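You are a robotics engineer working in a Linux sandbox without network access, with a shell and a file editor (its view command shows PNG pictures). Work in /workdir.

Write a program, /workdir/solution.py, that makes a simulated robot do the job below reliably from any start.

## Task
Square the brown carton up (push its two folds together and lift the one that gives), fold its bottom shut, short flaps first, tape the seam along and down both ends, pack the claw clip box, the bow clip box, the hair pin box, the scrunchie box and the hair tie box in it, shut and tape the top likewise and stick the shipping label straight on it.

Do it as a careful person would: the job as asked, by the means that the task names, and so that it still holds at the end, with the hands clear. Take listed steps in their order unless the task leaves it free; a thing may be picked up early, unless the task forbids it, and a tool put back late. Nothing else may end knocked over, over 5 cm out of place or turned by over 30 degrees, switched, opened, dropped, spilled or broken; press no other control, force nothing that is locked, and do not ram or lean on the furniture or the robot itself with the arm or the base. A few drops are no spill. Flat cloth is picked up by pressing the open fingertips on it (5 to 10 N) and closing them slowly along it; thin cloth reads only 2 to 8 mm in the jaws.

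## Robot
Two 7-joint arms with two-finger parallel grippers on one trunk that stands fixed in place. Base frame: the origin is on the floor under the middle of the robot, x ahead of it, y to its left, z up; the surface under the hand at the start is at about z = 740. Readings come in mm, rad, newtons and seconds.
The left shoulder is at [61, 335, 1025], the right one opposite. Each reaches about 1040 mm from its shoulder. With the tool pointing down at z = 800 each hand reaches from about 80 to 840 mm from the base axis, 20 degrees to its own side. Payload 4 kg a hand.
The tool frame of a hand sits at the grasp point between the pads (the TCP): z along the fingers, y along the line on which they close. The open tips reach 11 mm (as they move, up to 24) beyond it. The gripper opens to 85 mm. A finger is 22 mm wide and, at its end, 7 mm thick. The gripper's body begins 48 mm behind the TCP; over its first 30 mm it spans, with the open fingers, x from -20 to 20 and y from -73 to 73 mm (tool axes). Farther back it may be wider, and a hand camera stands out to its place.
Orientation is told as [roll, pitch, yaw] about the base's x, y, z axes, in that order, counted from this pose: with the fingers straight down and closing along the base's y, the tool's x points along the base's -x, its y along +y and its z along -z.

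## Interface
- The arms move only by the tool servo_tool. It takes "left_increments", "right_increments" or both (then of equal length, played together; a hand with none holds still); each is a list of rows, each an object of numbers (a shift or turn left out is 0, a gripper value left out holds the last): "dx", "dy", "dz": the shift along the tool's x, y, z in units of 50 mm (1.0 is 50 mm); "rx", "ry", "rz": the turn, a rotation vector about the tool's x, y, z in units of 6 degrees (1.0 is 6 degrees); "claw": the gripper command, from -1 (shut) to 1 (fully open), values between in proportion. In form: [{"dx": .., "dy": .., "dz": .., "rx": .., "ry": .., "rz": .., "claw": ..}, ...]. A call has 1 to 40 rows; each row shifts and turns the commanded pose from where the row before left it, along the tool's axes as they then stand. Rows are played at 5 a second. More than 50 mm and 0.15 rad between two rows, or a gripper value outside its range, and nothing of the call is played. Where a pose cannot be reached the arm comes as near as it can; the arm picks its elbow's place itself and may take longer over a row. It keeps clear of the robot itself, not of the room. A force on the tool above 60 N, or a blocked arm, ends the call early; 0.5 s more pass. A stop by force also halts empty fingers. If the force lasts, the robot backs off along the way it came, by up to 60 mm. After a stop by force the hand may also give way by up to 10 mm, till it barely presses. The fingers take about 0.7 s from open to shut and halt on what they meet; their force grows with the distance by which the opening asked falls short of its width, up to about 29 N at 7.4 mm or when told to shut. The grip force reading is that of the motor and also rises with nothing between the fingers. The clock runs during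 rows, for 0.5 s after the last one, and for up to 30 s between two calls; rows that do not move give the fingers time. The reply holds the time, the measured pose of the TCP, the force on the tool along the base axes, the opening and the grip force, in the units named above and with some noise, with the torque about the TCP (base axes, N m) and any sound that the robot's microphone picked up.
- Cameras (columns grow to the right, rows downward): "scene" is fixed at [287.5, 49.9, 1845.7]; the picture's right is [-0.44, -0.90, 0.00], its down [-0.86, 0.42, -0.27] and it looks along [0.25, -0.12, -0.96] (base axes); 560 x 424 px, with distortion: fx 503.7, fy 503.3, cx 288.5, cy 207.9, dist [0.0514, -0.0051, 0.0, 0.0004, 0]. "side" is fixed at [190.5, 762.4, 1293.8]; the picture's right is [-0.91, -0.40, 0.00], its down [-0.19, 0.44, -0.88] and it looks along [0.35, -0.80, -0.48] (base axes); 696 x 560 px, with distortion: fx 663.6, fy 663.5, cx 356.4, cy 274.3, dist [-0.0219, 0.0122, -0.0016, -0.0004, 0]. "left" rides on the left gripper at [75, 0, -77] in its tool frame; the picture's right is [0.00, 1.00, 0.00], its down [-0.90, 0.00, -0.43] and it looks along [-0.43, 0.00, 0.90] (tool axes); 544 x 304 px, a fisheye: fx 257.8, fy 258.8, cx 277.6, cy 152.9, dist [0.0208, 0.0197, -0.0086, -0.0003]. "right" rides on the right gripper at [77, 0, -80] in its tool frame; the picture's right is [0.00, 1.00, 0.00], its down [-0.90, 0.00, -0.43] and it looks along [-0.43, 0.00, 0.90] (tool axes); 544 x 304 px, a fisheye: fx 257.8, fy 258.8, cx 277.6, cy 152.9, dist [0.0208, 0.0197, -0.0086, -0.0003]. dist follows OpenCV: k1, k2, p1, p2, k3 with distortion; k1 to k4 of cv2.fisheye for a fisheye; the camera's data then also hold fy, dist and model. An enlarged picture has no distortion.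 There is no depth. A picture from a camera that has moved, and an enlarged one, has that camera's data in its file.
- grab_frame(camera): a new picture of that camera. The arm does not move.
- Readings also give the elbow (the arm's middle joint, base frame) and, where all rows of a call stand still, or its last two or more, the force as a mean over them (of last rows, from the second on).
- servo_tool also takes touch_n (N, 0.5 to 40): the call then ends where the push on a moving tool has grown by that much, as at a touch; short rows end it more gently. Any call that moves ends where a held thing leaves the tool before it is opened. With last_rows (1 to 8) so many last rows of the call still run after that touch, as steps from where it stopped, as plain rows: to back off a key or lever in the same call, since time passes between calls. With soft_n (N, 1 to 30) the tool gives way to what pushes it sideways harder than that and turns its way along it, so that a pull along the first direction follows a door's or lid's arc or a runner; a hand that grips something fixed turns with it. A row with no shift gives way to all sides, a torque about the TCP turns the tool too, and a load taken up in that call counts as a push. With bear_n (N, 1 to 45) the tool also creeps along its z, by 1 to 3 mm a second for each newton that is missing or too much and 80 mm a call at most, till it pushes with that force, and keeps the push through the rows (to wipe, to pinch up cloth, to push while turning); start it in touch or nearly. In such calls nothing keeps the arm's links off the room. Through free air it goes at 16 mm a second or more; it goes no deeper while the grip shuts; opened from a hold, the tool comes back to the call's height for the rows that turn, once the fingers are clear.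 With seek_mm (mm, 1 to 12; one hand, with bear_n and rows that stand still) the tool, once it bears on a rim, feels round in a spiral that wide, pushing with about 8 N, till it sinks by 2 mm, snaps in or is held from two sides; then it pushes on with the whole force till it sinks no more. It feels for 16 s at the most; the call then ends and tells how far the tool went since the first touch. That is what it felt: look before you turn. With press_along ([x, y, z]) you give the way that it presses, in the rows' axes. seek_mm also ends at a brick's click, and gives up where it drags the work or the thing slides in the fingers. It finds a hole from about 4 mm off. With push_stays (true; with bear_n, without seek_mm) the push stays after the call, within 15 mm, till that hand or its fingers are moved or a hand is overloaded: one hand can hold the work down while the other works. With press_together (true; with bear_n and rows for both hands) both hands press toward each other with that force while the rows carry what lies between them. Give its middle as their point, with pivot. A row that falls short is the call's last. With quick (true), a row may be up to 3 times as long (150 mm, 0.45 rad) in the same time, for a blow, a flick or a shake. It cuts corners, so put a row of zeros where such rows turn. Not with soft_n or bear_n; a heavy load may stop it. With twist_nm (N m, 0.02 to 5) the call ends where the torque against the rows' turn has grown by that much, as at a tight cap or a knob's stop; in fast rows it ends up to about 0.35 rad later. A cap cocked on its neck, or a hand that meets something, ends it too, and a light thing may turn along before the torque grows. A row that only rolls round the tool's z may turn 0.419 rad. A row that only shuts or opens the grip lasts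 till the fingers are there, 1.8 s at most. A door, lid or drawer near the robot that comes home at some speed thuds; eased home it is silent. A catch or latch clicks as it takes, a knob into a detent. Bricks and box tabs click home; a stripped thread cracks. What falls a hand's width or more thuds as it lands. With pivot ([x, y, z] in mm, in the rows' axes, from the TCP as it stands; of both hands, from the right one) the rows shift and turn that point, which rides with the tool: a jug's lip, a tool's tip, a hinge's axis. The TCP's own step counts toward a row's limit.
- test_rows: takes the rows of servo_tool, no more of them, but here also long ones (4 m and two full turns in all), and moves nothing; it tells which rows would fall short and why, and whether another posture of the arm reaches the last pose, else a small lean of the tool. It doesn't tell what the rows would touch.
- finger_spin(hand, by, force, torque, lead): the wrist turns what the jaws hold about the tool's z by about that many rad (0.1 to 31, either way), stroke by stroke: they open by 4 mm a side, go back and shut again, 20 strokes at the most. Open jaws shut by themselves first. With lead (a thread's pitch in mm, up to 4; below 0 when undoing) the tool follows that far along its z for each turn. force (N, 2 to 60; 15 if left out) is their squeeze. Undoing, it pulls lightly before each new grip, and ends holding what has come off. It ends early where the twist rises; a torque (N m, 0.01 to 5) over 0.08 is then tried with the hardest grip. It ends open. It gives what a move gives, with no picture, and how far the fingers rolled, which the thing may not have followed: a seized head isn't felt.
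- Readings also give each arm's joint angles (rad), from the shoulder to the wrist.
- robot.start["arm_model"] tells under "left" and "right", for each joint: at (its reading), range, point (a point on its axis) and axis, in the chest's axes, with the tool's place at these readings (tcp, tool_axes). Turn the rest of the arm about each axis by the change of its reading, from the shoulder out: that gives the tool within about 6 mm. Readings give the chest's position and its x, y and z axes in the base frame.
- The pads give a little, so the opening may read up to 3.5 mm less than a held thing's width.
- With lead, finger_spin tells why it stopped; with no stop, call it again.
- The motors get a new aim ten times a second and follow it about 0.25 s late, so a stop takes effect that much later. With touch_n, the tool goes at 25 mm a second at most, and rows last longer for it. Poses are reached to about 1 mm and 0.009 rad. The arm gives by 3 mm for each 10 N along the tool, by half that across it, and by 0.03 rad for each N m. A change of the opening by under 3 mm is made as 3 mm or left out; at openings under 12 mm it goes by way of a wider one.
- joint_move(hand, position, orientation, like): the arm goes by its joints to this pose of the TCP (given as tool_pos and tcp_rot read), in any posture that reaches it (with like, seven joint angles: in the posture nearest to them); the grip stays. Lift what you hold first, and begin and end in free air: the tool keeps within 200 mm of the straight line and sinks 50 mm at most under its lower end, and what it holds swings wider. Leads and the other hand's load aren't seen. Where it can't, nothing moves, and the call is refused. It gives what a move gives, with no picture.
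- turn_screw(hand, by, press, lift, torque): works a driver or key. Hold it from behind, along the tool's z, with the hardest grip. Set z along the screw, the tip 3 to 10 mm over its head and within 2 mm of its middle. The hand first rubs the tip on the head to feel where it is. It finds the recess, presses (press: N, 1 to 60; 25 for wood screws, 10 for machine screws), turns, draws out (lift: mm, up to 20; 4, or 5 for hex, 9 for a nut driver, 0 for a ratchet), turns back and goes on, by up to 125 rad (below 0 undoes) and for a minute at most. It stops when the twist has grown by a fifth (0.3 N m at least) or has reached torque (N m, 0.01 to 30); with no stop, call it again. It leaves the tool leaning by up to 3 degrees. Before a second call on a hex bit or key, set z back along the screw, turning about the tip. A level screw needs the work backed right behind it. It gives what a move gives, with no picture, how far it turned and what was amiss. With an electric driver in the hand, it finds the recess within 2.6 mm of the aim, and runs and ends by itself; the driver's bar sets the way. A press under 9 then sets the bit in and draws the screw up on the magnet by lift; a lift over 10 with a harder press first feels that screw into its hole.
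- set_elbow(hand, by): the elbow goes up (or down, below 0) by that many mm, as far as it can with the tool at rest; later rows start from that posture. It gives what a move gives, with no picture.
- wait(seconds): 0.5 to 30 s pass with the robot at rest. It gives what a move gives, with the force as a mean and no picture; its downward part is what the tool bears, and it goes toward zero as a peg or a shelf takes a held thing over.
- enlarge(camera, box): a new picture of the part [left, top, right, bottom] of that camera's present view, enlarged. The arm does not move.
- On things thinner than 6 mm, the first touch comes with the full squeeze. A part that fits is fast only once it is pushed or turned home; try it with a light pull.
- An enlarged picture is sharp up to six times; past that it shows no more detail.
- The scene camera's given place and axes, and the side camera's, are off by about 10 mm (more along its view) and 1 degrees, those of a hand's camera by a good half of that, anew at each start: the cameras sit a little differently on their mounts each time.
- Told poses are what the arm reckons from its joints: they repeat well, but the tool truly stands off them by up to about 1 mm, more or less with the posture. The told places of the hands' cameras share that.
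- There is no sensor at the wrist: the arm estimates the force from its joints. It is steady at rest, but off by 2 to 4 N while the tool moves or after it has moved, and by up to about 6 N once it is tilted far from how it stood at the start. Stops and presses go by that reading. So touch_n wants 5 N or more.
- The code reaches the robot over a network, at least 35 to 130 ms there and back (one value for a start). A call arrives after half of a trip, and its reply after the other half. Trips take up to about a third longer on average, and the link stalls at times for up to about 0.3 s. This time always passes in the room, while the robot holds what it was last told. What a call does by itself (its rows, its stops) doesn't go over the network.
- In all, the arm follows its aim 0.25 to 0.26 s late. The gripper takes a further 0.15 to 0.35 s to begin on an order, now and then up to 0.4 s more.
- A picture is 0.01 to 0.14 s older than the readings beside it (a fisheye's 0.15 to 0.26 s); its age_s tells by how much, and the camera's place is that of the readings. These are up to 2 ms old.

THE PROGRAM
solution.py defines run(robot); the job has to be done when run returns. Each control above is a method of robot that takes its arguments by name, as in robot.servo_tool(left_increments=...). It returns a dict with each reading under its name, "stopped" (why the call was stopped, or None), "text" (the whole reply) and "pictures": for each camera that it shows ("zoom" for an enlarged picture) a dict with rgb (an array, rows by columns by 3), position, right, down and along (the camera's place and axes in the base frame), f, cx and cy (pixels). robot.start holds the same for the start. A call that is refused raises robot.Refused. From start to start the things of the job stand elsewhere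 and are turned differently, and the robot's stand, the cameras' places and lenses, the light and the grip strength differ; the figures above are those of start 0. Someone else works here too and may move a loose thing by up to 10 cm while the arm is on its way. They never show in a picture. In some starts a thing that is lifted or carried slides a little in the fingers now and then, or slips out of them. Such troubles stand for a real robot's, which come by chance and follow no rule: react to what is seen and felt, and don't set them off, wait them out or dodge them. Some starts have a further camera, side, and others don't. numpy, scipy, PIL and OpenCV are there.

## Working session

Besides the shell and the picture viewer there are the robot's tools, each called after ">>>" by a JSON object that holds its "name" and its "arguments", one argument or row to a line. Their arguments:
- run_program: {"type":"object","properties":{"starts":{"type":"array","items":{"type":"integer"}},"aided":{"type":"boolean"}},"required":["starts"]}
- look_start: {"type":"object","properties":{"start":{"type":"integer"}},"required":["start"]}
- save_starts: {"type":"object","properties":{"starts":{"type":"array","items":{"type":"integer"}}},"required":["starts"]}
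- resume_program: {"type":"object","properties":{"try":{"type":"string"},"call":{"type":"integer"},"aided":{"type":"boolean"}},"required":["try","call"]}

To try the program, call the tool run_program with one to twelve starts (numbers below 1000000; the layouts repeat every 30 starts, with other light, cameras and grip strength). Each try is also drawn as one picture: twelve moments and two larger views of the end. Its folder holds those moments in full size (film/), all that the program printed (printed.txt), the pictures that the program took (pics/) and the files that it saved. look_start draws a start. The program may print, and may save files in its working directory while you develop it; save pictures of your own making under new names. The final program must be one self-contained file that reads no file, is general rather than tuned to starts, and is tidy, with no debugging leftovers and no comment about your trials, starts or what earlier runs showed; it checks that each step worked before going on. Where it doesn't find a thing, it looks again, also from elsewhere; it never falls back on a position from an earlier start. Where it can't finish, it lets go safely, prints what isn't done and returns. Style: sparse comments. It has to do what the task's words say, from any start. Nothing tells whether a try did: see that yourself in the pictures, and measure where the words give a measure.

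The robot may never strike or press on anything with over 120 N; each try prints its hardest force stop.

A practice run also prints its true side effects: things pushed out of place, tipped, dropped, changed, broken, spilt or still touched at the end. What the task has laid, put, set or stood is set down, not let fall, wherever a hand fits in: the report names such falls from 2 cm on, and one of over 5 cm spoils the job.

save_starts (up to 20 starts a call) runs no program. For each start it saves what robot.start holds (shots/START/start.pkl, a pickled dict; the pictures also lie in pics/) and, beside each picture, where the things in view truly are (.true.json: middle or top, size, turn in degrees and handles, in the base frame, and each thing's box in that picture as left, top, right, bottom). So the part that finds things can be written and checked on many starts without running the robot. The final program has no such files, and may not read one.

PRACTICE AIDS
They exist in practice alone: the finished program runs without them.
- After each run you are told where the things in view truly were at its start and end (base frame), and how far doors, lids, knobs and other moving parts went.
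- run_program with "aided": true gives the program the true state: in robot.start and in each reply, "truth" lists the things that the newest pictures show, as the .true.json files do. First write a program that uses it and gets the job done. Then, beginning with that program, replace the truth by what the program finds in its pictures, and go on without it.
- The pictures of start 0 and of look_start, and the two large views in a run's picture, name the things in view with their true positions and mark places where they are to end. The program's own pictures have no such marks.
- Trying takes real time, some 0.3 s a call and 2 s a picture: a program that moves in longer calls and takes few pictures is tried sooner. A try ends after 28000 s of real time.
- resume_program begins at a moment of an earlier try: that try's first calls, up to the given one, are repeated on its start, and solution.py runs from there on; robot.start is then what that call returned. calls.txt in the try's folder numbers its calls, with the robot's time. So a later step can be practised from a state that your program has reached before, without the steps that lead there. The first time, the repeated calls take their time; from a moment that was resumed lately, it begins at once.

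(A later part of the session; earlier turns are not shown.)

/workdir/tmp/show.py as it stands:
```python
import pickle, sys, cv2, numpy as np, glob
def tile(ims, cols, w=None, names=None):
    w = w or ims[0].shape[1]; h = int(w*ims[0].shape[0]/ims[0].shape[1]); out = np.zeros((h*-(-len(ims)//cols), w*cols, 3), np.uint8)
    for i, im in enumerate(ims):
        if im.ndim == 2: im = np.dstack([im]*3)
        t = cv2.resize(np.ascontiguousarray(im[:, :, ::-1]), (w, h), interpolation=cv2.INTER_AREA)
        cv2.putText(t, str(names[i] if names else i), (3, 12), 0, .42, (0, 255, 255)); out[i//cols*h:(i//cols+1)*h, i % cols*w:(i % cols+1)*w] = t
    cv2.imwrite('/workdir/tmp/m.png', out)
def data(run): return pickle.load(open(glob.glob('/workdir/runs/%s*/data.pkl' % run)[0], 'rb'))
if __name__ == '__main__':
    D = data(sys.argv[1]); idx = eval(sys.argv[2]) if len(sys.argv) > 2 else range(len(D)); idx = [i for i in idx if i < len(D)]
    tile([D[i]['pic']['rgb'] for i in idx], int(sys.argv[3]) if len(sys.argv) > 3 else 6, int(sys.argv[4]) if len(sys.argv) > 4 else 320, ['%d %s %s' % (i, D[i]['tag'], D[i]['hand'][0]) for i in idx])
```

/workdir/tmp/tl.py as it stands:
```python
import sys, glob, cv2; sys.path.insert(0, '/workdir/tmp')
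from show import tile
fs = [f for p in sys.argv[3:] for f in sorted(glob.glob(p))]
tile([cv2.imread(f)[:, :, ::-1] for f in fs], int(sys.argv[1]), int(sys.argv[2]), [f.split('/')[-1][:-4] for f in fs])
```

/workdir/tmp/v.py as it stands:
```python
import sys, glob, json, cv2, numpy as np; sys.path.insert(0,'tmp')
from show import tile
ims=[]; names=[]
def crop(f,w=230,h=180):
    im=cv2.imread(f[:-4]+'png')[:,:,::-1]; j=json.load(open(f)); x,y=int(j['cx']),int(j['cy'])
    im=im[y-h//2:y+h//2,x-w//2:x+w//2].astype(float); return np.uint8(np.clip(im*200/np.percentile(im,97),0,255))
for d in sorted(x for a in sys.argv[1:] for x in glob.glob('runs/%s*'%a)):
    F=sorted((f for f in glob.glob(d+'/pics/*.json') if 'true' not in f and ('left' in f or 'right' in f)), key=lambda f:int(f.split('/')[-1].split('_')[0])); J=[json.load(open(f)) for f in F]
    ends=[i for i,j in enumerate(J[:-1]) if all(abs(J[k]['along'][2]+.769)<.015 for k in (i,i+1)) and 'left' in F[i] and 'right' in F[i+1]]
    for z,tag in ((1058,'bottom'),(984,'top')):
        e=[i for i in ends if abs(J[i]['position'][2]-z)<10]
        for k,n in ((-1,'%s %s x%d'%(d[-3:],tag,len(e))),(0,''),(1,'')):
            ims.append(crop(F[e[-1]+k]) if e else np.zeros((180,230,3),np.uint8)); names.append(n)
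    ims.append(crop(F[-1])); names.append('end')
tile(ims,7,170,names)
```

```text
truly, at the start (base frame, mm): brown carton middle [600.0, -1.0, 742.0], turned -74.0 degrees; claw clip box middle [652.0, -525.0, 761.0], turned -171.0 degrees; brown carton inside top [562.0, -12.0, 818.0], turned -74.0 degrees; bow clip box middle [555.0, -535.0, 757.0], turned -176.0 degrees; hair pin box middle [647.0, -457.0, 754.0], turned -175.0 degrees; scrunchie box middle [535.0, -433.0, 761.0], turned -169.0 degrees; hair tie box middle [637.0, -394.0, 758.0], turned -172.0 degrees; shipping label middle [606.0, 362.0, 815.0], turned -84.0 degrees; brown carton left bottom flap middle [515.0, 6.0, 748.0], turned to 0.0 degrees (shut 90.0, open 0.0); brown carton front bottom flap middle [520.0, -24.0, 742.0], turned to 0.0 degrees (shut 90.0, open 0.0); brown carton left wall middle [592.0, 28.0, 748.0], turned to 2.0 degrees (shut 90.0, open 0.0); brown carton back bottom flap middle [561.0, -168.0, 751.0], turned to 0.0 degrees (shut 90.0, open 0.0); white order tray middle [596.0, -465.0, 747.0], turned -173.0 degrees; blue tape gun middle [577.0, 221.0, 769.0], turned 1.0 degrees; brown carton left top flap middle [669.0, 50.0, 748.0], turned to 0.0 degrees (shut 90.0, open 0.0); brown carton back wall middle [641.0, -145.0, 751.0], turned to 178.0 degrees (shut 90.0, open 0.0)
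truly, at the end (base frame, mm): brown carton middle [553.0, -133.0, 787.0], turned -133.0 degrees; claw clip box middle [515.0, -102.0, 761.0], turned -43.0 degrees; brown carton inside top [497.0, -81.0, 748.0], turned -133.0 degrees; bow clip box middle [518.0, -103.0, 790.0], turned -43.0 degrees; hair pin box middle [466.0, -58.0, 757.0], turned 48.0 degrees; scrunchie box middle [461.0, -52.0, 784.0], turned -133.0 degrees; hair tie box middle [500.0, -86.0, 817.0], turned -43.0 degrees; shipping label middle [466.0, -61.0, 835.0], turned -42.0 degrees; brown carton right top flap middle [449.0, -132.0, 828.0], turned to 91.8 degrees (shut 90.0, open 0.0); blue tape gun middle [579.0, 223.0, 769.0], turned 1.0 degrees; brown carton right wall middle [423.0, -160.0, 787.0], turned to 89.0 degrees (shut 90.0, open 0.0); label feeder middle [640.0, 366.0, 793.0], turned -84.0 degrees; white order tray middle [597.0, -462.0, 747.0], turned -173.0 degrees; brown carton front top flap middle [525.0, -107.0, 833.0], turned to 90.0 degrees (shut 90.0, open 0.0); brown carton back top flap middle [467.0, -57.0, 833.0], turned to 90.1 degrees (shut 90.0, open 0.0)
truly, parts that move: brown carton left bottom flap turns from 90 (shut) to 0 (open) degrees: 0 at the start, 0 to 158.4 on the way, 89.7 at the end; brown carton front bottom flap turns from 90 (shut) to 0 (open) degrees: 0 at the start, 0 to 90.3 on the way, 90 at the end; brown carton left wall turns from 90 (shut) to 0 (open) degrees: 2 at the start, 2 to 90.9 on the way, 89 at the end; brown carton back bottom flap turns from 90 (shut) to 0 (open) degrees: 0 at the start, 0 to 90.3 on the way, 90 at the end; brown carton left top flap turns from 90 (shut) to 0 (open) degrees: 0 at the start, 0 to 151 on the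 way, 91.5 at the end; brown carton back wall turns from 90 (shut) to 0 (open) degrees: 178 at the start, 47.2 to 178 on the way, 91 at the end; brown carton front top flap turns from 90 (shut) to 0 (open) degrees: 0 at the start, -59.6 to 90.1 on the way, 90 at the end; brown carton back top flap turns from 90 (shut) to 0 (open) degrees: 0 at the start, -50.5 to 90.1 on the way, 90.1 at the end
pack: stopped in row 4 (right hand): the held thing left the tool; the commanded pose is now the measured one

start 561: the program ran to its end; ended at 1710 s after 820 calls; force stops 0; side effects: none; picture: runs/114_start561/film.png
truly, at the start (base frame, mm): brown carton middle [444.0, -20.0, 742.0], turned -58.0 degrees; claw clip box middle [395.0, -479.0, 761.0], turned 140.0 degrees; brown carton inside top [411.0, -42.0, 818.0], turned -58.0 degrees; bow clip box middle [324.0, -412.0, 757.0], turned 135.0 degrees; hair pin box middle [444.0, -432.0, 754.0], turned 136.0 degrees; scrunchie box middle [389.0, -331.0, 761.0], turned 142.0 degrees; hair tie box middle [485.0, -383.0, 758.0], turned 139.0 degrees; shipping label middle [451.0, 472.0, 815.0], turned -84.0 degrees; brown carton left top flap middle [496.0, 48.0, 748.0], turned to 0.0 degrees (shut 90.0, open 0.0); brown carton left wall middle [428.0, 5.0, 748.0], turned to 2.0 degrees (shut 90.0, open 0.0); brown carton front top flap middle [515.0, 25.0, 742.0], turned to 0.0 degrees (shut 90.0, open 0.0); brown carton left bottom flap middle [361.0, -38.0, 748.0], turned to 0.0 degrees (shut 90.0, open 0.0); brown carton front bottom flap middle [373.0, -65.0, 742.0], turned to 0.0 degrees (shut 90.0, open 0.0); brown carton back top flap middle [595.0, -102.0, 751.0], turned to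 0.0 degrees (shut 90.0, open 0.0); white order tray middle [404.0, -398.0, 747.0], turned 138.0 degrees; brown carton back wall middle [525.0, -147.0, 751.0], turned to 178.0 degrees (shut 90.0, open 0.0)
truly, at the end (base frame, mm): brown carton middle [565.0, -86.0, 788.0], turned -125.0 degrees; claw clip box middle [522.0, -60.0, 761.0], turned 145.0 degrees; brown carton inside top [502.0, -42.0, 748.0], turned -125.0 degrees; bow clip box middle [526.0, -60.0, 790.0], turned 144.0 degrees; hair pin box middle [467.0, -21.0, 757.0], turned 55.0 degrees; scrunchie box middle [467.0, -17.0, 784.0], turned 144.0 degrees; hair tie box middle [505.0, -46.0, 817.0], turned 144.0 degrees; shipping label middle [469.0, -29.0, 835.0], turned -35.0 degrees; blue tape gun middle [387.0, 312.0, 769.0], turned -10.0 degrees; label feeder middle [484.0, 475.0, 793.0], turned -84.0 degrees; white order tray middle [404.0, -398.0, 747.0], turned 138.0 degrees; brown carton right top flap middle [459.0, -99.0, 828.0], turned to 92.0 degrees (shut 90.0, open 0.0); brown carton right wall middle [439.0, -131.0, 787.0], turned to 87.5 degrees (shut 90.0, open 0.0); brown carton front top flap middle [534.0, -64.0, 833.0], turned to 90.0 degrees (shut 90.0, open 0.0); brown carton left top flap middle [541.0, 11.0, 828.0], turned to 92.0 degrees (shut 90.0, open 0.0)
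truly, parts that move: brown carton left top flap turns from 90 (shut) to 0 (open) degrees: 0 at the start, 0 to 151.9 on the way, 92 at the end; brown carton left wall turns from 90 (shut) to 0 (open) degrees: 2 at the start, 2 to 90.8 on the way, 87.5 at the end; brown carton front top flap turns from 90 (shut) to 0 (open) degrees: 0 at the start, -51.3 to 90.2 on the way, 90 at the end; brown carton left bottom flap turns from 90 (shut) to 0 (open) degrees: 0 at the start, 0 to 154.8 on the way, 89.7 at the end; brown carton front bottom flap turns from 90 (shut) to 0 (open) degrees: 0 at the start, 0 to 90.4 on the way, 90 at the end; brown carton back top flap turns from 90 (shut) to 0 (open) degrees: 0 at the start, -59.5 to 90.2 on the way, 90.1 at the end; brown carton back wall turns from 90 (shut) to 0 (open) degrees: 178 at the start, 48 to 178 on the way, 92.5 at the end; brown carton back bottom flap turns from 90 (shut) to 0 (open) degrees: 0 at the start, 0 to 90.3 on the way, 90 at the end

start 566: the program ran to its end; ended at 1781 s after 863 calls; force stops 0; side effects: none; picture: runs/114_start566/film.png
truly, at the start (base frame, mm): brown carton middle [562.0, -38.0, 742.0], turned -87.0 degrees; claw clip box middle [416.0, -522.0, 761.0], turned 56.0 degrees; brown carton inside top [522.0, -40.0, 818.0], turned -87.0 degrees; bow clip box middle [474.0, -444.0, 757.0], turned 51.0 degrees; hair pin box middle [469.0, -565.0, 754.0], turned 52.0 degrees; scrunchie box middle [562.0, -500.0, 761.0], turned 58.0 degrees; hair tie box middle [522.0, -601.0, 758.0], turned 55.0 degrees; shipping label middle [607.0, 346.0, 815.0], turned -74.0 degrees; brown carton left bottom flap middle [480.0, -13.0, 748.0], turned to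 0.0 degrees (shut 90.0, open 0.0); brown carton front bottom flap middle [478.0, -43.0, 742.0], turned to 0.0 degrees (shut 90.0, open 0.0); white order tray middle [497.0, -522.0, 747.0], turned 54.0 degrees; brown carton left wall middle [560.0, -8.0, 748.0], turned to 2.0 degrees (shut 90.0, open 0.0); brown carton back bottom flap middle [487.0, -193.0, 751.0], turned to 0.0 degrees (shut 90.0, open 0.0); brown carton right bottom flap middle [493.0, -223.0, 744.0], turned to -0.0 degrees (shut 90.0, open 0.0); blue tape gun middle [524.0, 205.0, 769.0], turned 1.0 degrees; brown carton left top flap middle [640.0, -3.0, 748.0], turned to 0.0 degrees (shut 90.0, open 0.0)
truly, at the end (base frame, mm): brown carton middle [568.0, -151.0, 787.0], turned -124.0 degrees; claw clip box middle [528.0, -126.0, 761.0], turned 146.0 degrees; brown carton inside top [504.0, -108.0, 748.0], turned -124.0 degrees; bow clip box middle [530.0, -128.0, 790.0], turned 147.0 degrees; hair pin box middle [472.0, -90.0, 757.0], turned -123.0 degrees; scrunchie box middle [468.0, -87.0, 784.0], turned -33.0 degrees; hair tie box middle [507.0, -114.0, 817.0], turned 147.0 degrees; shipping label middle [471.0, -95.0, 835.0], turned -33.0 degrees; brown carton right top flap middle [464.0, -167.0, 828.0], turned to 91.3 degrees (shut 90.0, open 0.0); blue tape gun middle [522.0, 206.0, 769.0], turned 2.0 degrees; brown carton right wall middle [443.0, -199.0, 787.0], turned to 88.2 degrees (shut 90.0, open 0.0); white order tray middle [497.0, -522.0, 747.0], turned 54.0 degrees; brown carton front top flap middle [536.0, -130.0, 833.0], turned to 90.0 degrees (shut 90.0, open 0.0); label feeder middle [639.0, 355.0, 793.0], turned -74.0 degrees; brown carton back top flap middle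 [470.0, -90.0, 833.0], turned to 90.1 degrees (shut 90.0, open 0.0); brown carton right bottom flap middle [464.0, -167.0, 745.0], turned to 89.7 degrees (shut 90.0, open 0.0)
truly, parts that move: brown carton left bottom flap turns from 90 (shut) to 0 (open) degrees: 0 at the start, 0 to 150.3 on the way, 89.7 at the end; brown carton front bottom flap turns from 90 (shut) to 0 (open) degrees: 0 at the start, 0 to 90.1 on the way, 90 at the end; brown carton left wall turns from 90 (shut) to 0 (open) degrees: 2 at the start, 2 to 90.5 on the way, 88.2 at the end; brown carton back bottom flap turns from 90 (shut) to 0 (open) degrees: 0 at the start, 0 to 90.4 on the way, 90 at the end; brown carton right bottom flap turns from 90 (shut) to 0 (open) degrees: -0 at the start, -0 to 154.4 on the way, 89.7 at the end; brown carton left top flap turns from 90 (shut) to 0 (open) degrees: 0 at the start, 0 to 152.5 on the way, 92.4 at the end; brown carton back wall turns from 90 (shut) to 0 (open) degrees: 178 at the start, 47.4 to 178 on the way, 91.8 at the end; brown carton front top flap turns from 90 (shut) to 0 (open) degrees: 0 at the start, -58.5 to 90.1 on the way, 90 at the end
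```

```bash
cd /workdir && cmp solution.py /tmp/final_e.py && python3 tmp/v.py 114 && cp tmp/m.png tmp/m114.png; ls runs/114_start543/pics/*.png | tail -66 | head -20 | xargs -n1 basename | tr '\n' ' '; python3 tmp/tl.py 3 450 $(ls runs/114_start543/pics/*.png | tail -56 | head -12); sed -n '/def note_label/,/^class Job/p;/^def fit_label/,/^GUN/p;/^def search_label/,/^def table/p' solution.py
```

```text
624_right.png 627_right.png 631_right.png 637_right.png 647_right.png 651_right.png 654_right.png 658_right.png 664_right.png 671_right.png 677_left.png 682_left.png 694_left.png 696_right.png 705_left.png 710_left.png 712_right.png 722_left.png 726_left.png 731_left.png def fit_label(views, pose, axes=np.eye(3)):
    return fit_body(views, [(('white',), ('wood', 'card'))], [[cuboid((100, 70, .2))]], pose, ON_TABLE, axes)


GUN_HANDLE, GUN_ROLL = block((-294, -165), (19, 41), (-15, 15)), drum(-102, 56, 54.3, (-25, 25))
def search_label(views):
    found = [patch for patch in patches(chart(views, LABEL_HEIGHT, 'white') > .5) if patch[1][1] > 0 and 2000 < patch[0] < 12000]
    for _, middle, yaw, _ in sorted(found, key=lambda patch: abs(patch[0]-6500))[:4]:
        yield fit_label(views, (at_height(middle, LABEL_HEIGHT), turn(Z, wrap(yaw, 180))))


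def table_corners(views):
    def note_label(self, middle, axes):
        self.label = middle, axes
        self.room.put('feeder', middle+60*axes[:, 0], bearing(axes[:, 0]), (110, 100, 106))

    def see_label(self):
        self.note_label(*self.find('label', 'left', lambda views: best_fit(search_label(views), .88),
                                   self.label[0], 240, [X, -Y, Y]))
        return self.label

    def see_pinch(self, pinch):
        """The right camera tells how the label sits in the left hand."""
        view, (p, R) = self.view('right'), self.pose('left')
        middle, axes = held((p, R), pinch)
        pivot = p+R[:, 2]*tip_reach(0)
        starts = [(pivot+T @ (middle-pivot), T @ axes) for T in (turn(axes[:, 2], angle) for angle in (0, 25, -25))]
        (middle, axes), agree = best_fit(fit_label([view], start, axes) for start in starts)
        if agree < GOOD:
            raise Failed('the label is not in the hand')
        return (p-middle) @ axes, axes.T @ R

    def see_laid_label(self):
        self.see_carton('right')
        middle, axes = label_place(self.place, -self.axis), frame(Z, -self.axis)
        label, agree = best_fit((fit_label(self.views[:1], (middle+axes @ V(-d, d, 0), axes)) for d in (0, 25)), .85)
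        return label if agree > GOOD else None


class Job(Eyes):
```

View /workdir/tmp/m114.png

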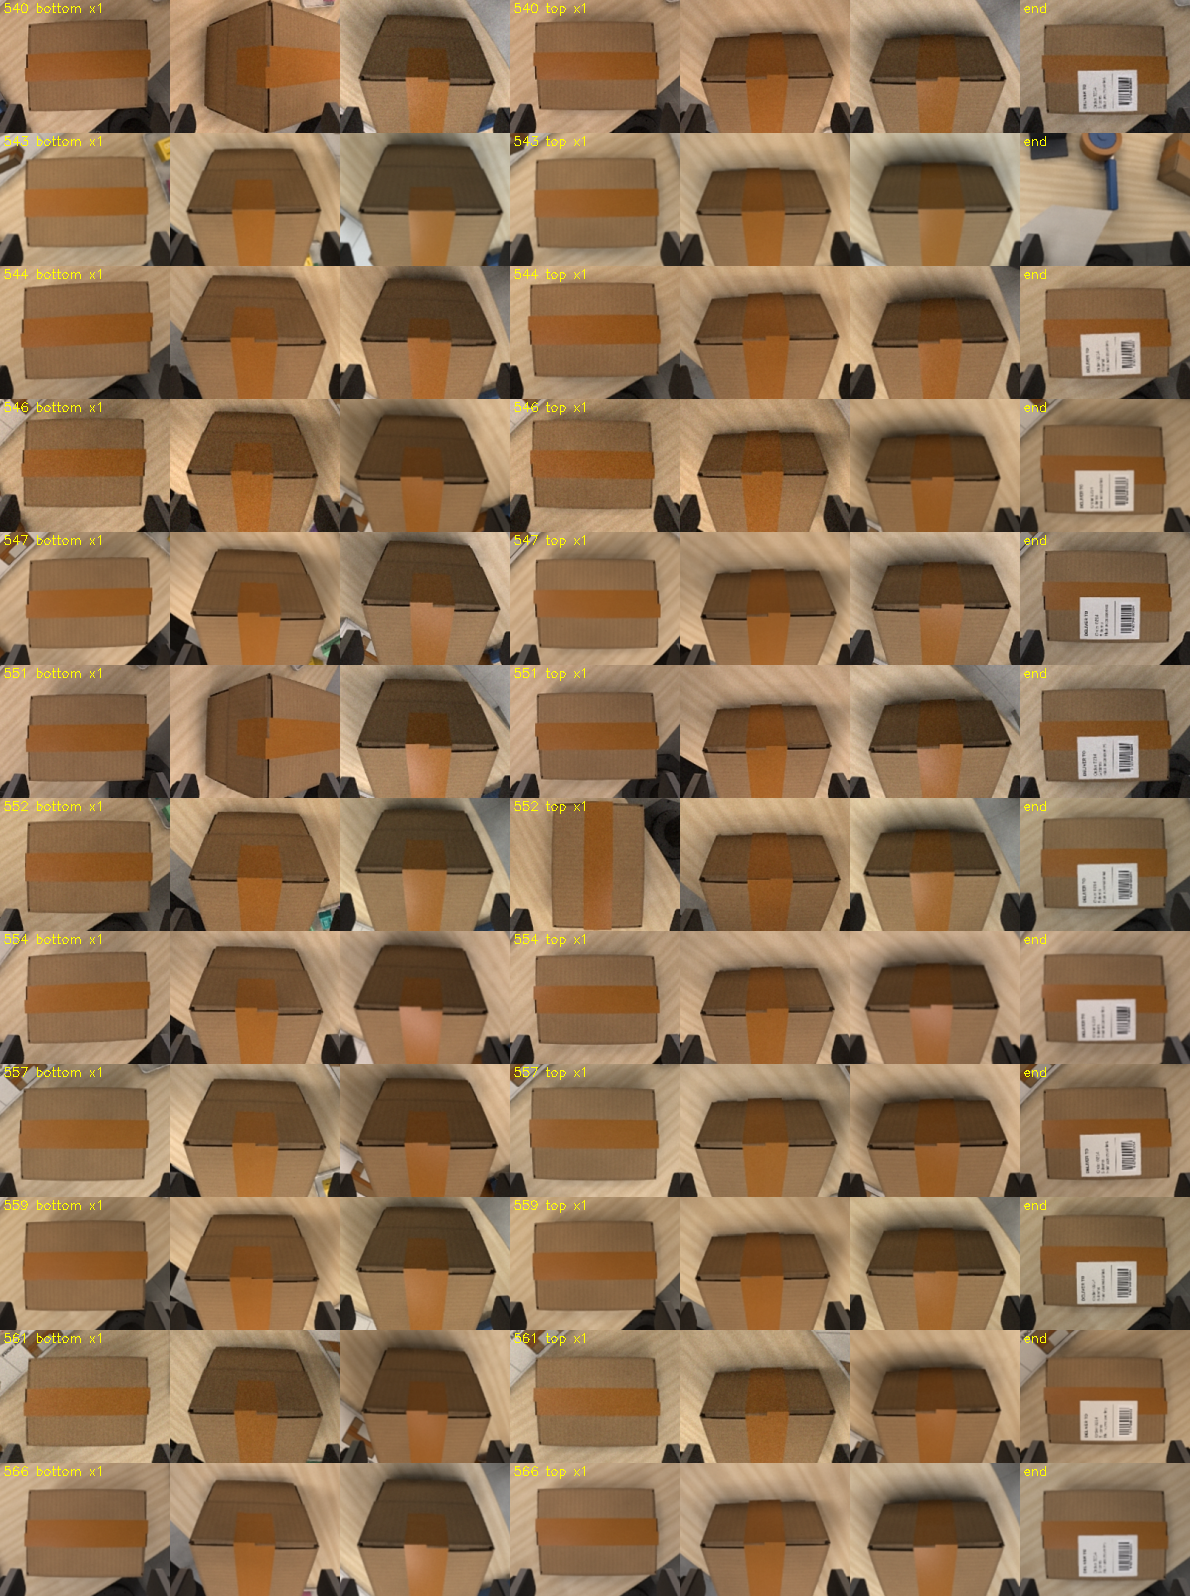

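View /workdir/tmp/m.png

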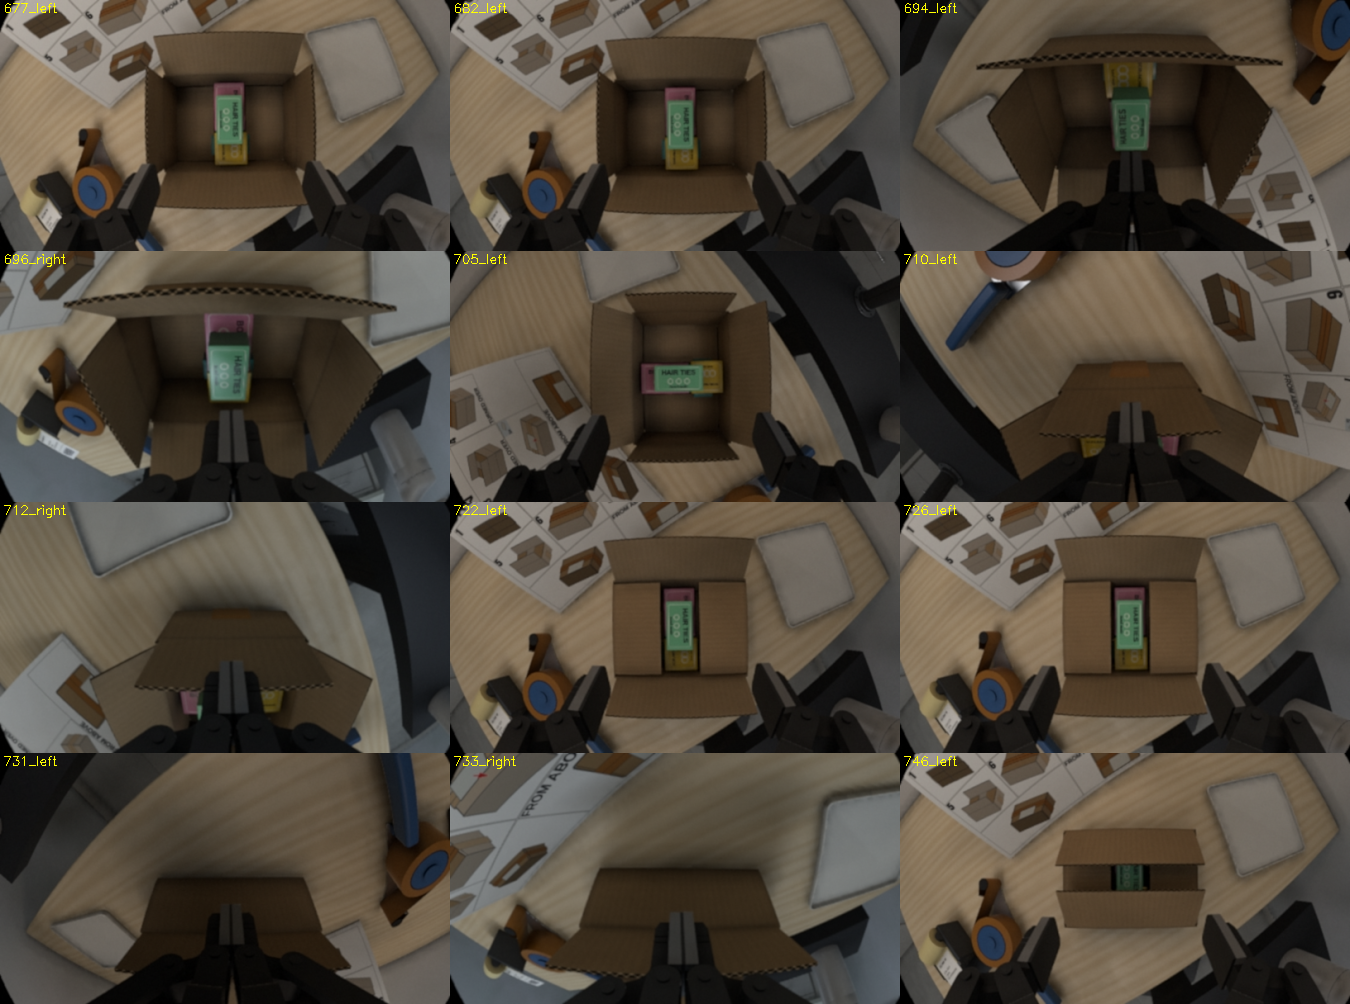

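```bash
cd /workdir && L=$(ls runs/114_start543/pics/*.png | awk -F/ '{split($NF,a,"_"); if (a[1]>790 && a[1]<900) print}'); echo $L | xargs -n1 basename | tr '\n' ' '; python3 tmp/tl.py 3 450 $(echo $L | xargs -n1 | sed -n 3,14p); sed -n '/^# Pictures/,/^def carton_parts/p;/^def fit_body/,/^def fit_box/p;/^def best_fit/,/^def search_box/p' solution.py
```

```text
817_left.png 821_left.png 824_left.png 828_right.png 834_left.png 837_left.png 841_left.png 843_right.png 856_left.png 862_left.png 879_right.png 890_left.png 893_left.png 896_left.png # Pictures

# Hue and its tolerance, least and most strength of colour, all told from the grey that goes with the table's wood.
COLOURS = {'grey': (0, 360, -1, .15), 'white': (0, 360, -1, .15), 'wood': (8, 25, .15, .4), 'card': (5, 11, .4, 9),
           'tape': (2, 11, .75, 9), 'blue': (182, 14, .25, 9), 'claw clip box': (233, 25, .17, 9),
           'bow clip box': (-53, 25, .15, 9), 'hair pin box': (156, 14, .25, 9), 'scrunchie box': (22, 8, .5, 9),
           'hair tie box': (118, 22, .14, 9)}
MAP_CORNER, MAP_CELL = V(120, -860, 0), 3.
MAP = MAP_CORNER+MAP_CELL*np.moveaxis(np.mgrid[:340, :560, :1][..., 0], 0, -1)


def block(x, y, z):
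    return V(*[(a, b, c) for a in x for b in y for c in z])


def cuboid(size):
    return block(*np.outer(size, (-.5, .5)))


def drum(x, y, radius, z):
    return V(*[(x+radius*np.cos(a), y+radius*np.sin(a), c) for a in np.arange(32)*np.pi/16 for c in z])


def ramp(x, width):
    return np.clip(.5+x/width, 0, 1)


class View:
    """A hand camera's picture, the rays of its pixels and their colours."""

    def __init__(self, picture, pose, gap):
        self.rgb, self.pose, self.gap = picture['rgb'], pose, gap
        self.told = picture['position'], np.column_stack([picture[k] for k in ('right', 'down', 'along')])
        self.focus, self.centre, self.bend = V(picture['f'], picture['fy']), V(picture['cx'], picture['cy']), V(*picture['dist'])
        self.local = self.unbend(np.dstack(np.indices(self.rgb.shape[:2])[::-1]))
        r, g, b = np.log(cv2.GaussianBlur(np.float32(self.rgb), (0, 0), .8)+3).transpose(2, 0, 1)
        self.light, self.tint = (r+g+b)/3, r-b+1j*(g-(r+b)/2)
        self.bright = ramp(self.light-np.percentile(self.light, 80)+.5, .3)
        self.settle(np.zeros(6), 0, 30)

    def unbend(self, pixels):
        d = (pixels-self.centre)/self.focus
        angles = np.linspace(0, 1.3, 200)
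        r = norm(d)[..., None]+1e-9
        angle = np.interp(r, angles*np.polyval([*self.bend[::-1], 1], angles**2), angles)
        return np.concatenate([d/r*np.sin(angle), np.cos(angle)], -1)

    def mounted(self, error):
        p, R = self.told
        return p+R @ error[:3], R @ Rotation.from_rotvec(error[3:]*DEG).as_matrix()

    def settle(self, error, wood, margin=3):
        """Takes the error of the camera's mount and the tint of the wood into account."""
        self.place, self.axes = self.mounted(error)
        self.rays = np.float32(self.local @ self.axes.T)
        colour = self.tint-wood+(.28+.04j)
        self.hue, self.strength = np.angle(colour)/DEG, np.abs(colour)
        half, (p, R) = self.gap/2, self.pose
        finger = block((-11, 11), (half, half+13), (-20, tip_reach(self.gap)))
        knuckle = np.r_[block((-14, 14), (half, half+25), [-18]), block((-20, 20), (0, half/5+62), [-55])]
        gripper = [p+(part*(1, side, 1)) @ R.T for part in (finger, knuckle) for side in (1, -1)]
        self.clear = self.outside(gripper, self.rays) > margin
        self.clear &= self.light > 2.5

    def within(self, low, high):
        """The same view, without what lies beyond the table's corners."""
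        part = copy(self)
        spots = (self.place+self.rays*(TABLE-self.place[2])/np.minimum(self.rays[..., 2:], -.01))[..., :2]
        part.clear = self.clear & np.all((spots > low[:2]+8) & (spots < high[:2]-8), -1)
        return part

    def outside(self, parts, rays):
        """How many pixels each ray passes outside of these convex parts."""
        nearest = np.inf
        for part in parts:
            d = unit(part-self.place)
            flat = d @ frame(d.mean(0), self.axes[:, 0]+.3*self.axes[:, 1])
            rim = d[cv2.convexHull(np.float32(flat[:, :2]/flat[:, 2:]), returnPoints=False)[:, 0]]
            normals = np.cross(np.roll(rim, -1, 0), rim)
            nearest = np.minimum(nearest, (np.float32(unit(normals)) @ rays.reshape(-1, 3).T).max(0))
        return self.focus[0]*nearest.reshape(rays.shape[:-1])

    def share(self, *colours):
        total = np.zeros(self.hue.shape)
        for colour in colours:
            hue, tolerance, least, most = COLOURS[colour]
            total += np.minimum.reduce([ramp(tolerance-np.abs(wrap(self.hue-hue)), 6), ramp(self.strength-least, .1),
                                        ramp(most-self.strength, .1), self.bright+(colour != 'white')])
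        return np.minimum(total, 1)

    def pixels(self, P):
        d = (P-self.place) @ self.axes
        r = norm(d[..., :2])[..., None]+1e-9
        angle = np.minimum(np.arctan2(r, d[..., 2:]), 1.3)
        return np.float32(self.centre+self.focus*d[..., :2]/r*angle*np.polyval([*self.bend[::-1], 1], angle**2))

    def sample(self, image, P):
        return cv2.remap(np.float32(image), self.pixels(P).reshape(len(P), -1, 2), None, cv2.INTER_LINEAR).reshape(P.shape[:-1])


def wood_tint(views):
    """On the table, the wood's tint lies between that of grey things and that of card."""
    spots = MAP[100:220:4, 110:430:4]+TABLE*Z
    tints = np.concatenate([(v.sample(v.tint.real, spots)+1j*v.sample(v.tint.imag, spots))[v.sample(v.clear, spots) == 1]
                            for v in views])
    tints = tints[np.abs(tints.real-np.median(tints.real)) < .1]
    return np.median(tints.real)+1j*np.median(tints.imag)


def chart(views, z, *colours):
    """A map of how much of these colours the views show at the height z."""
    total = weight = 0
    for v in views:
        steep = v.clear*np.maximum(-v.rays[..., 2], 0)**4
        total, weight = total+v.sample(v.share(*colours)*steep, MAP+z*Z), weight+v.sample(steep, MAP+z*Z)
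    return total/(weight+.005)


def patches(mask):
    """The area, middle, yaw and width of each patch on a map."""
    mask = cv2.morphologyEx(cv2.morphologyEx(np.uint8(mask), cv2.MORPH_CLOSE, np.ones((3, 3))), cv2.MORPH_OPEN, np.ones((3, 3)))
    found = []
    for outline in cv2.findContours(mask, cv2.RETR_EXTERNAL, cv2.CHAIN_APPROX_SIMPLE)[0]:
        a, b, c, _ = MAP_CORNER+MAP_CELL*np.c_[cv2.boxPoints(cv2.minAreaRect(outline))[:, ::-1], np.zeros(4)]
        found.append((cv2.contourArea(outline)*MAP_CELL**2, (a+c)/2, bearing(max(a-b, c-b, key=norm)), min(norm(a-b), norm(c-b))))
    return found


def largest(views, z, *colours):
    found = patches(chart(views, z, *colours) > .5)
    if not found:
        raise Failed(f'no {colours[0]} in sight')
    return max(found, key=lambda patch: patch[0])


def fit(views, layers, model, guess, spread, warp=None):
    """Moves a model until its outlines lie on those in the views; also tells how well they agree.

    The model gives convex parts for each layer; a layer names its own colours and those that surely aren't its.
    """
    sheets = []
    for v in views:
        for k, (own, foreign) in enumerate(layers):
            seen = v.share(*own)
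            sheets.append((v, k, seen, v.clear & (seen+v.share(*foreign) > .6)))

    def outside(x, all_rays):
        parts = model(x)
        return [v.outside(warp(x, v, parts[k]) if warp else parts[k], rays) for (v, k, _, _), rays in zip(sheets, all_rays)]

    def near_outlines(x, width):
        step, picked = max(1, int(width/2)), []
        thinned, size = np.s_[::step, ::step], 2*int(2.5*width/step)+1
        for (v, _, seen, known), far in zip(sheets, outside(x, [s[0].rays[thinned] for s in sheets])):
            band = (cv2.morphologyEx(np.uint8(far < .7), cv2.MORPH_GRADIENT, np.ones((size, size))) > 0) & known[thinned]
            skip = band.sum()//1500+1
            picked.append([a[::skip] for a in (v.rays[thinned][band], seen[thinned][band], np.full(band.sum(), step*skip**.5))])
        rays, seen, weights = zip(*picked)
        return rays, np.concatenate(seen), np.concatenate(weights)

    def misfit(x, rays, seen, width):
        return .5-.5*np.tanh(np.concatenate(outside(x, rays))/width)-seen

    x = guess = V(*guess)
    for width in (10, 10, 5, 2.5, 1.2):
        rays, seen, weights = near_outlines(x, width)
        for _ in range(4):
            costs = V(*[np.r_[misfit(y, rays, seen, width)*weights/(3*width**.5), (y-guess)/spread]
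                        for y in [x, *(x+.05*np.eye(len(x)))]])
            step = np.linalg.lstsq((costs[1:]-costs[0]).T/.05, costs[0], rcond=None)[0]
            x = x-step/max(1, np.abs(step).max()/(2*width))
    rays, seen, _ = near_outlines(x, 2.4)
    far = np.concatenate(outside(x, rays))
    wrong = np.abs((far < 0)-seen)[np.abs(far) > 2]
    return x, 1-(wrong.sum()+20)/(len(wrong)+40)


# The things' shapes, and finding them

ANY = tuple(COLOURS)
ON_TABLE, FALLEN, TUMBLED = V(99, 99, .01, .01, .01, 30), V(99, 99, 1, .6, .6, 30), V(99, 99, 30, 20, 20, 30)
IN_FINGERS = V(6, 1, 4, .7, 6, .7)
OPEN = np.zeros(4)
GOOD = .82


def carton_parts(place, yaw, roll, shear, flaps):
def fit_body(views, layers, parts, pose, spread=ON_TABLE, axes=np.eye(3), pivot=0*X):
    """Spread tells how far the body's pivot may shift along these axes, and how far the body may turn about them."""

    def moved(x):
        R = Rotation.from_rotvec(axes @ x[3:]*DEG).as_matrix() @ pose[1]
        return pose[0]+axes @ x[:3]+(pose[1]-R) @ pivot, R

    def model(x):
        p, R = moved(x)
        return [[p+part @ R.T for part in layer] for layer in parts]

    x, agree = fit(views, layers, model, np.zeros(6), spread)
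    return moved(x), agree


def fit_box(views, name, pose, spread=ON_TABLE):
def best_fit(fits, enough=.92):
    """The first of these fits that agrees well with the pictures, or else the best."""
    best = None, 0
    with suppress(Failed):
        for found in fits:
            best = max(best, found, key=lambda pair: pair[1])
            if best[1] > enough:
                break
    return best


def search_box(views, name, floor_at):
```

View /workdir/tmp/m.png

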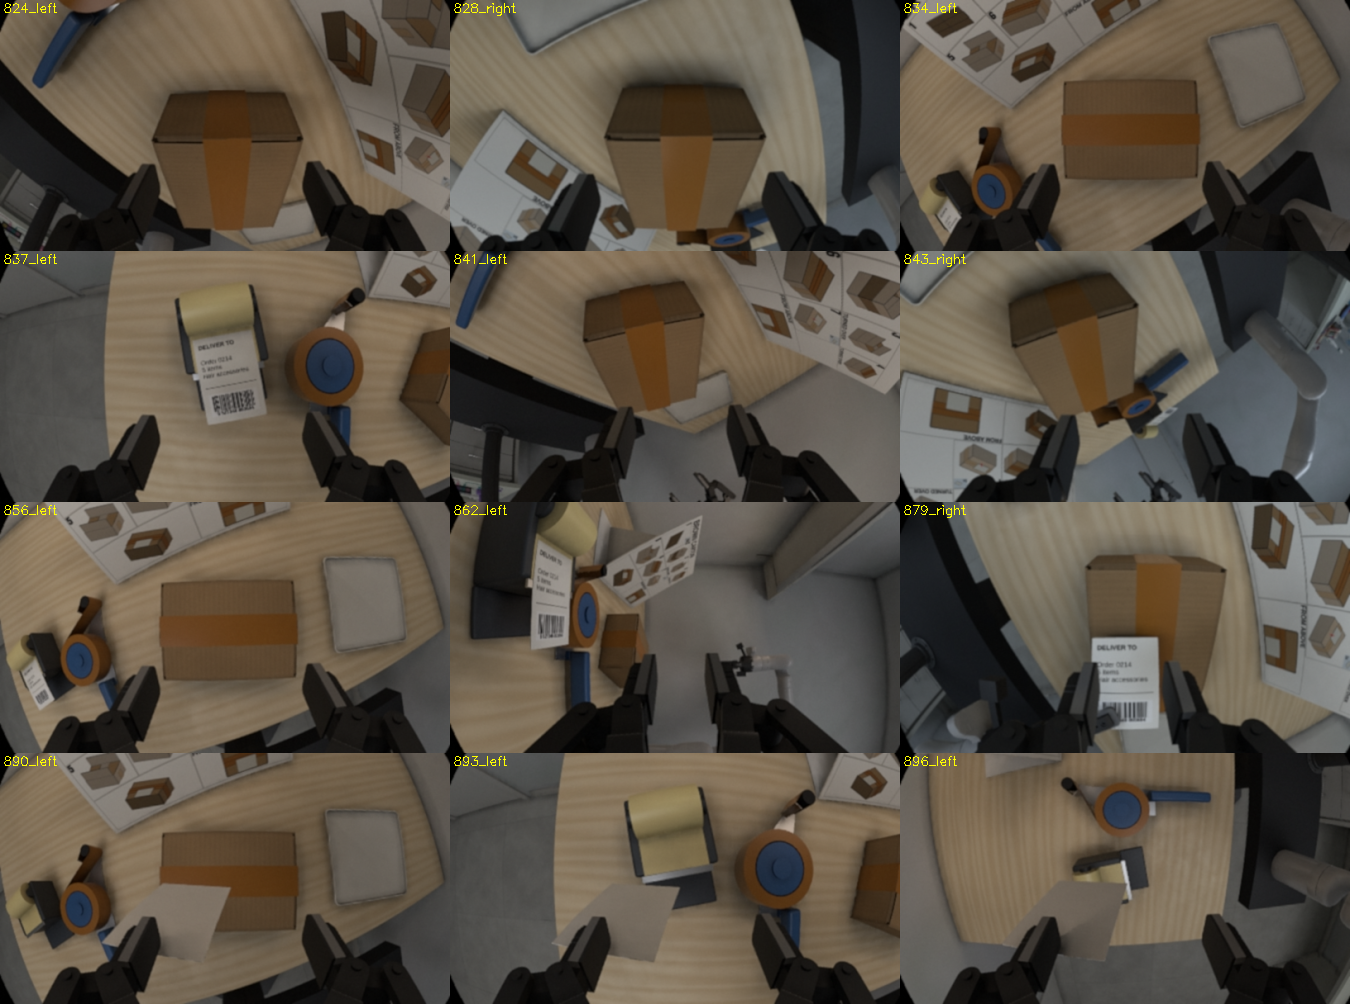

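```bash
cd /workdir && cat runs/114_start543/pics/879_right.json; sed -n '/def calibrate/,/def survey/p;/^def fit_mount/,/^def fit_body/p' solution.py; ls runs/114_start543/pics/*.png | xargs -n1 basename | sort -n | sed -n 5,22p | tr '\n' ' '; grep -n grab runs/114_start543/calls.txt | tail -42 | head -12 | tr '\n' ';'; ls runs/114_start543/pics/*.png | wc -l; grep -c grab runs/114_start543/calls.txt; cat tmp/v.py
```

```text
{"position": [486.7, 37.4, 1068.0], "right": [0.9427, -0.3335, 0.0053], "down": [-0.3027, -0.849, 0.4331], "along": [-0.1399, -0.4099, -0.9014], "f": 257.8, "cx": 277.6, "cy": 152.9, "fy": 258.8, "dist": [0.0208, 0.0197, -0.0086, -0.0003], "model": "fisheye", "age_s": 0.23}def fit_mount(views):
    """Finds how a camera sits on its mount, and the flat carton with it, from the carton's outline."""

    def remounted(x, view, parts):
        p, R = view.mounted(x[3:])
        return [view.place+(part-p) @ R @ view.axes.T for part in parts]

    _, middle, yaw, _ = largest(views, TABLE, 'card')
    return fit(views, [(('card',), ANY)], lambda x: [carton_parts(x, x[2], 0, 2, OPEN)],
               (*middle[:2], wrap(yaw+90, 180)-90, *[0]*6), V(99, 99, 30, 8, 8, 12, .8, .8, .8), remounted)


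def fit_body(views, layers, parts, pose, spread=ON_TABLE, axes=np.eye(3), pivot=0*X):
    def calibrate(self, h):
        side = 1 if h == 'left' else -1

        def look(target, tilt, distance, up):
            target = at_height(target+self.random.normal(0, 15, 3), TABLE)
            return self.look(h, target, tilt-Z, distance, [heading(side*(up+d)) for d in (0, 30, -30)])

        def settle(error, margin):
            for view in views:
                view.settle(error, wood, margin)

        self.mount.pop(h, None)
        views = [look(V(x, side*y, 0), ahead*X, 430, up)
                 for x, y, ahead, up in ((470, 240, 0, 90), (480, 280, 0, 0), (640, 140, .4, -20))]
        wood = wood_tint(views)
        settle(np.zeros(6), 25)
        carton = largest(views, TABLE, 'card')[1]
        self.room.put('leaflet', carton+400*X, 0, (400, 900, 265))
        views += [look(carton, *how) for how in ((0*X, 260, 0), (-.2*side*Y, 310, -80), (.3*X, 420, -125))]
        settle(np.zeros(6), 25)
        x, agree = fit_mount(views)
        if agree < .9:
            raise Failed(f'the {h} camera does not show the flat carton plainly')
        settle(x[3:], 3)
        self.mount[h] = x[3:], wood
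        self.place, self.axis = at_height(x, TABLE), heading(x[2])
        return views

    def survey(self):
013_left.png 017_left.png 020_left.png 029_left.png 039_left.png 044_left.png 049_right.png 054_right.png 058_right.png 062_right.png 070_right.png 074_right.png 085_left.png 090_left.png 092_right.png 102_left.png 114_left.png 116_right.png 878:878 1750.2 s grab_frame;881:881 1755.8 s grab_frame;884:884 1760.3 s grab_frame;887:887 1767.1 s grab_frame;890:890 1771.9 s grab_frame;893:893 1776.2 s grab_frame;896:896 1779.3 s grab_frame;907:907 1793.9 s grab_frame;910:910 1798.8 s grab_frame;913:913 1803.3 s grab_frame;916:916 1810.0 s grab_frame;922:922 1819.4 s grab_frame;176
172
import sys, glob, json, cv2, numpy as np; sys.path.insert(0,'tmp')
from show import tile
ims=[]; names=[]
def crop(f,w=230,h=180):
    im=cv2.imread(f[:-4]+'png')[:,:,::-1]; j=json.load(open(f)); x,y=int(j['cx']),int(j['cy'])
    im=im[y-h//2:y+h//2,x-w//2:x+w//2].astype(float); return np.uint8(np.clip(im*200/np.percentile(im,97),0,255))
for d in sorted(x for a in sys.argv[1:] for x in glob.glob('runs/%s*'%a)):
    F=sorted((f for f in glob.glob(d+'/pics/*.json') if 'true' not in f and ('left' in f or 'right' in f)), key=lambda f:int(f.split('/')[-1].split('_')[0])); J=[json.load(open(f)) for f in F]
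    ends=[i for i,j in enumerate(J[:-1]) if all(abs(J[k]['along'][2]+.769)<.015 for k in (i,i+1)) and 'left' in F[i] and 'right' in F[i+1]]
    for z,tag in ((1058,'bottom'),(984,'top')):
        e=[i for i in ends if abs(J[i]['position'][2]-z)<10]
        for k,n in ((-1,'%s %s x%d'%(d[-3:],tag,len(e))),(0,''),(1,'')):
            ims.append(crop(F[e[-1]+k]) if e else np.zeros((180,230,3),np.uint8)); names.append(n)
    ims.append(crop(F[-1])); names.append('end')
tile(ims,7,170,names)
```

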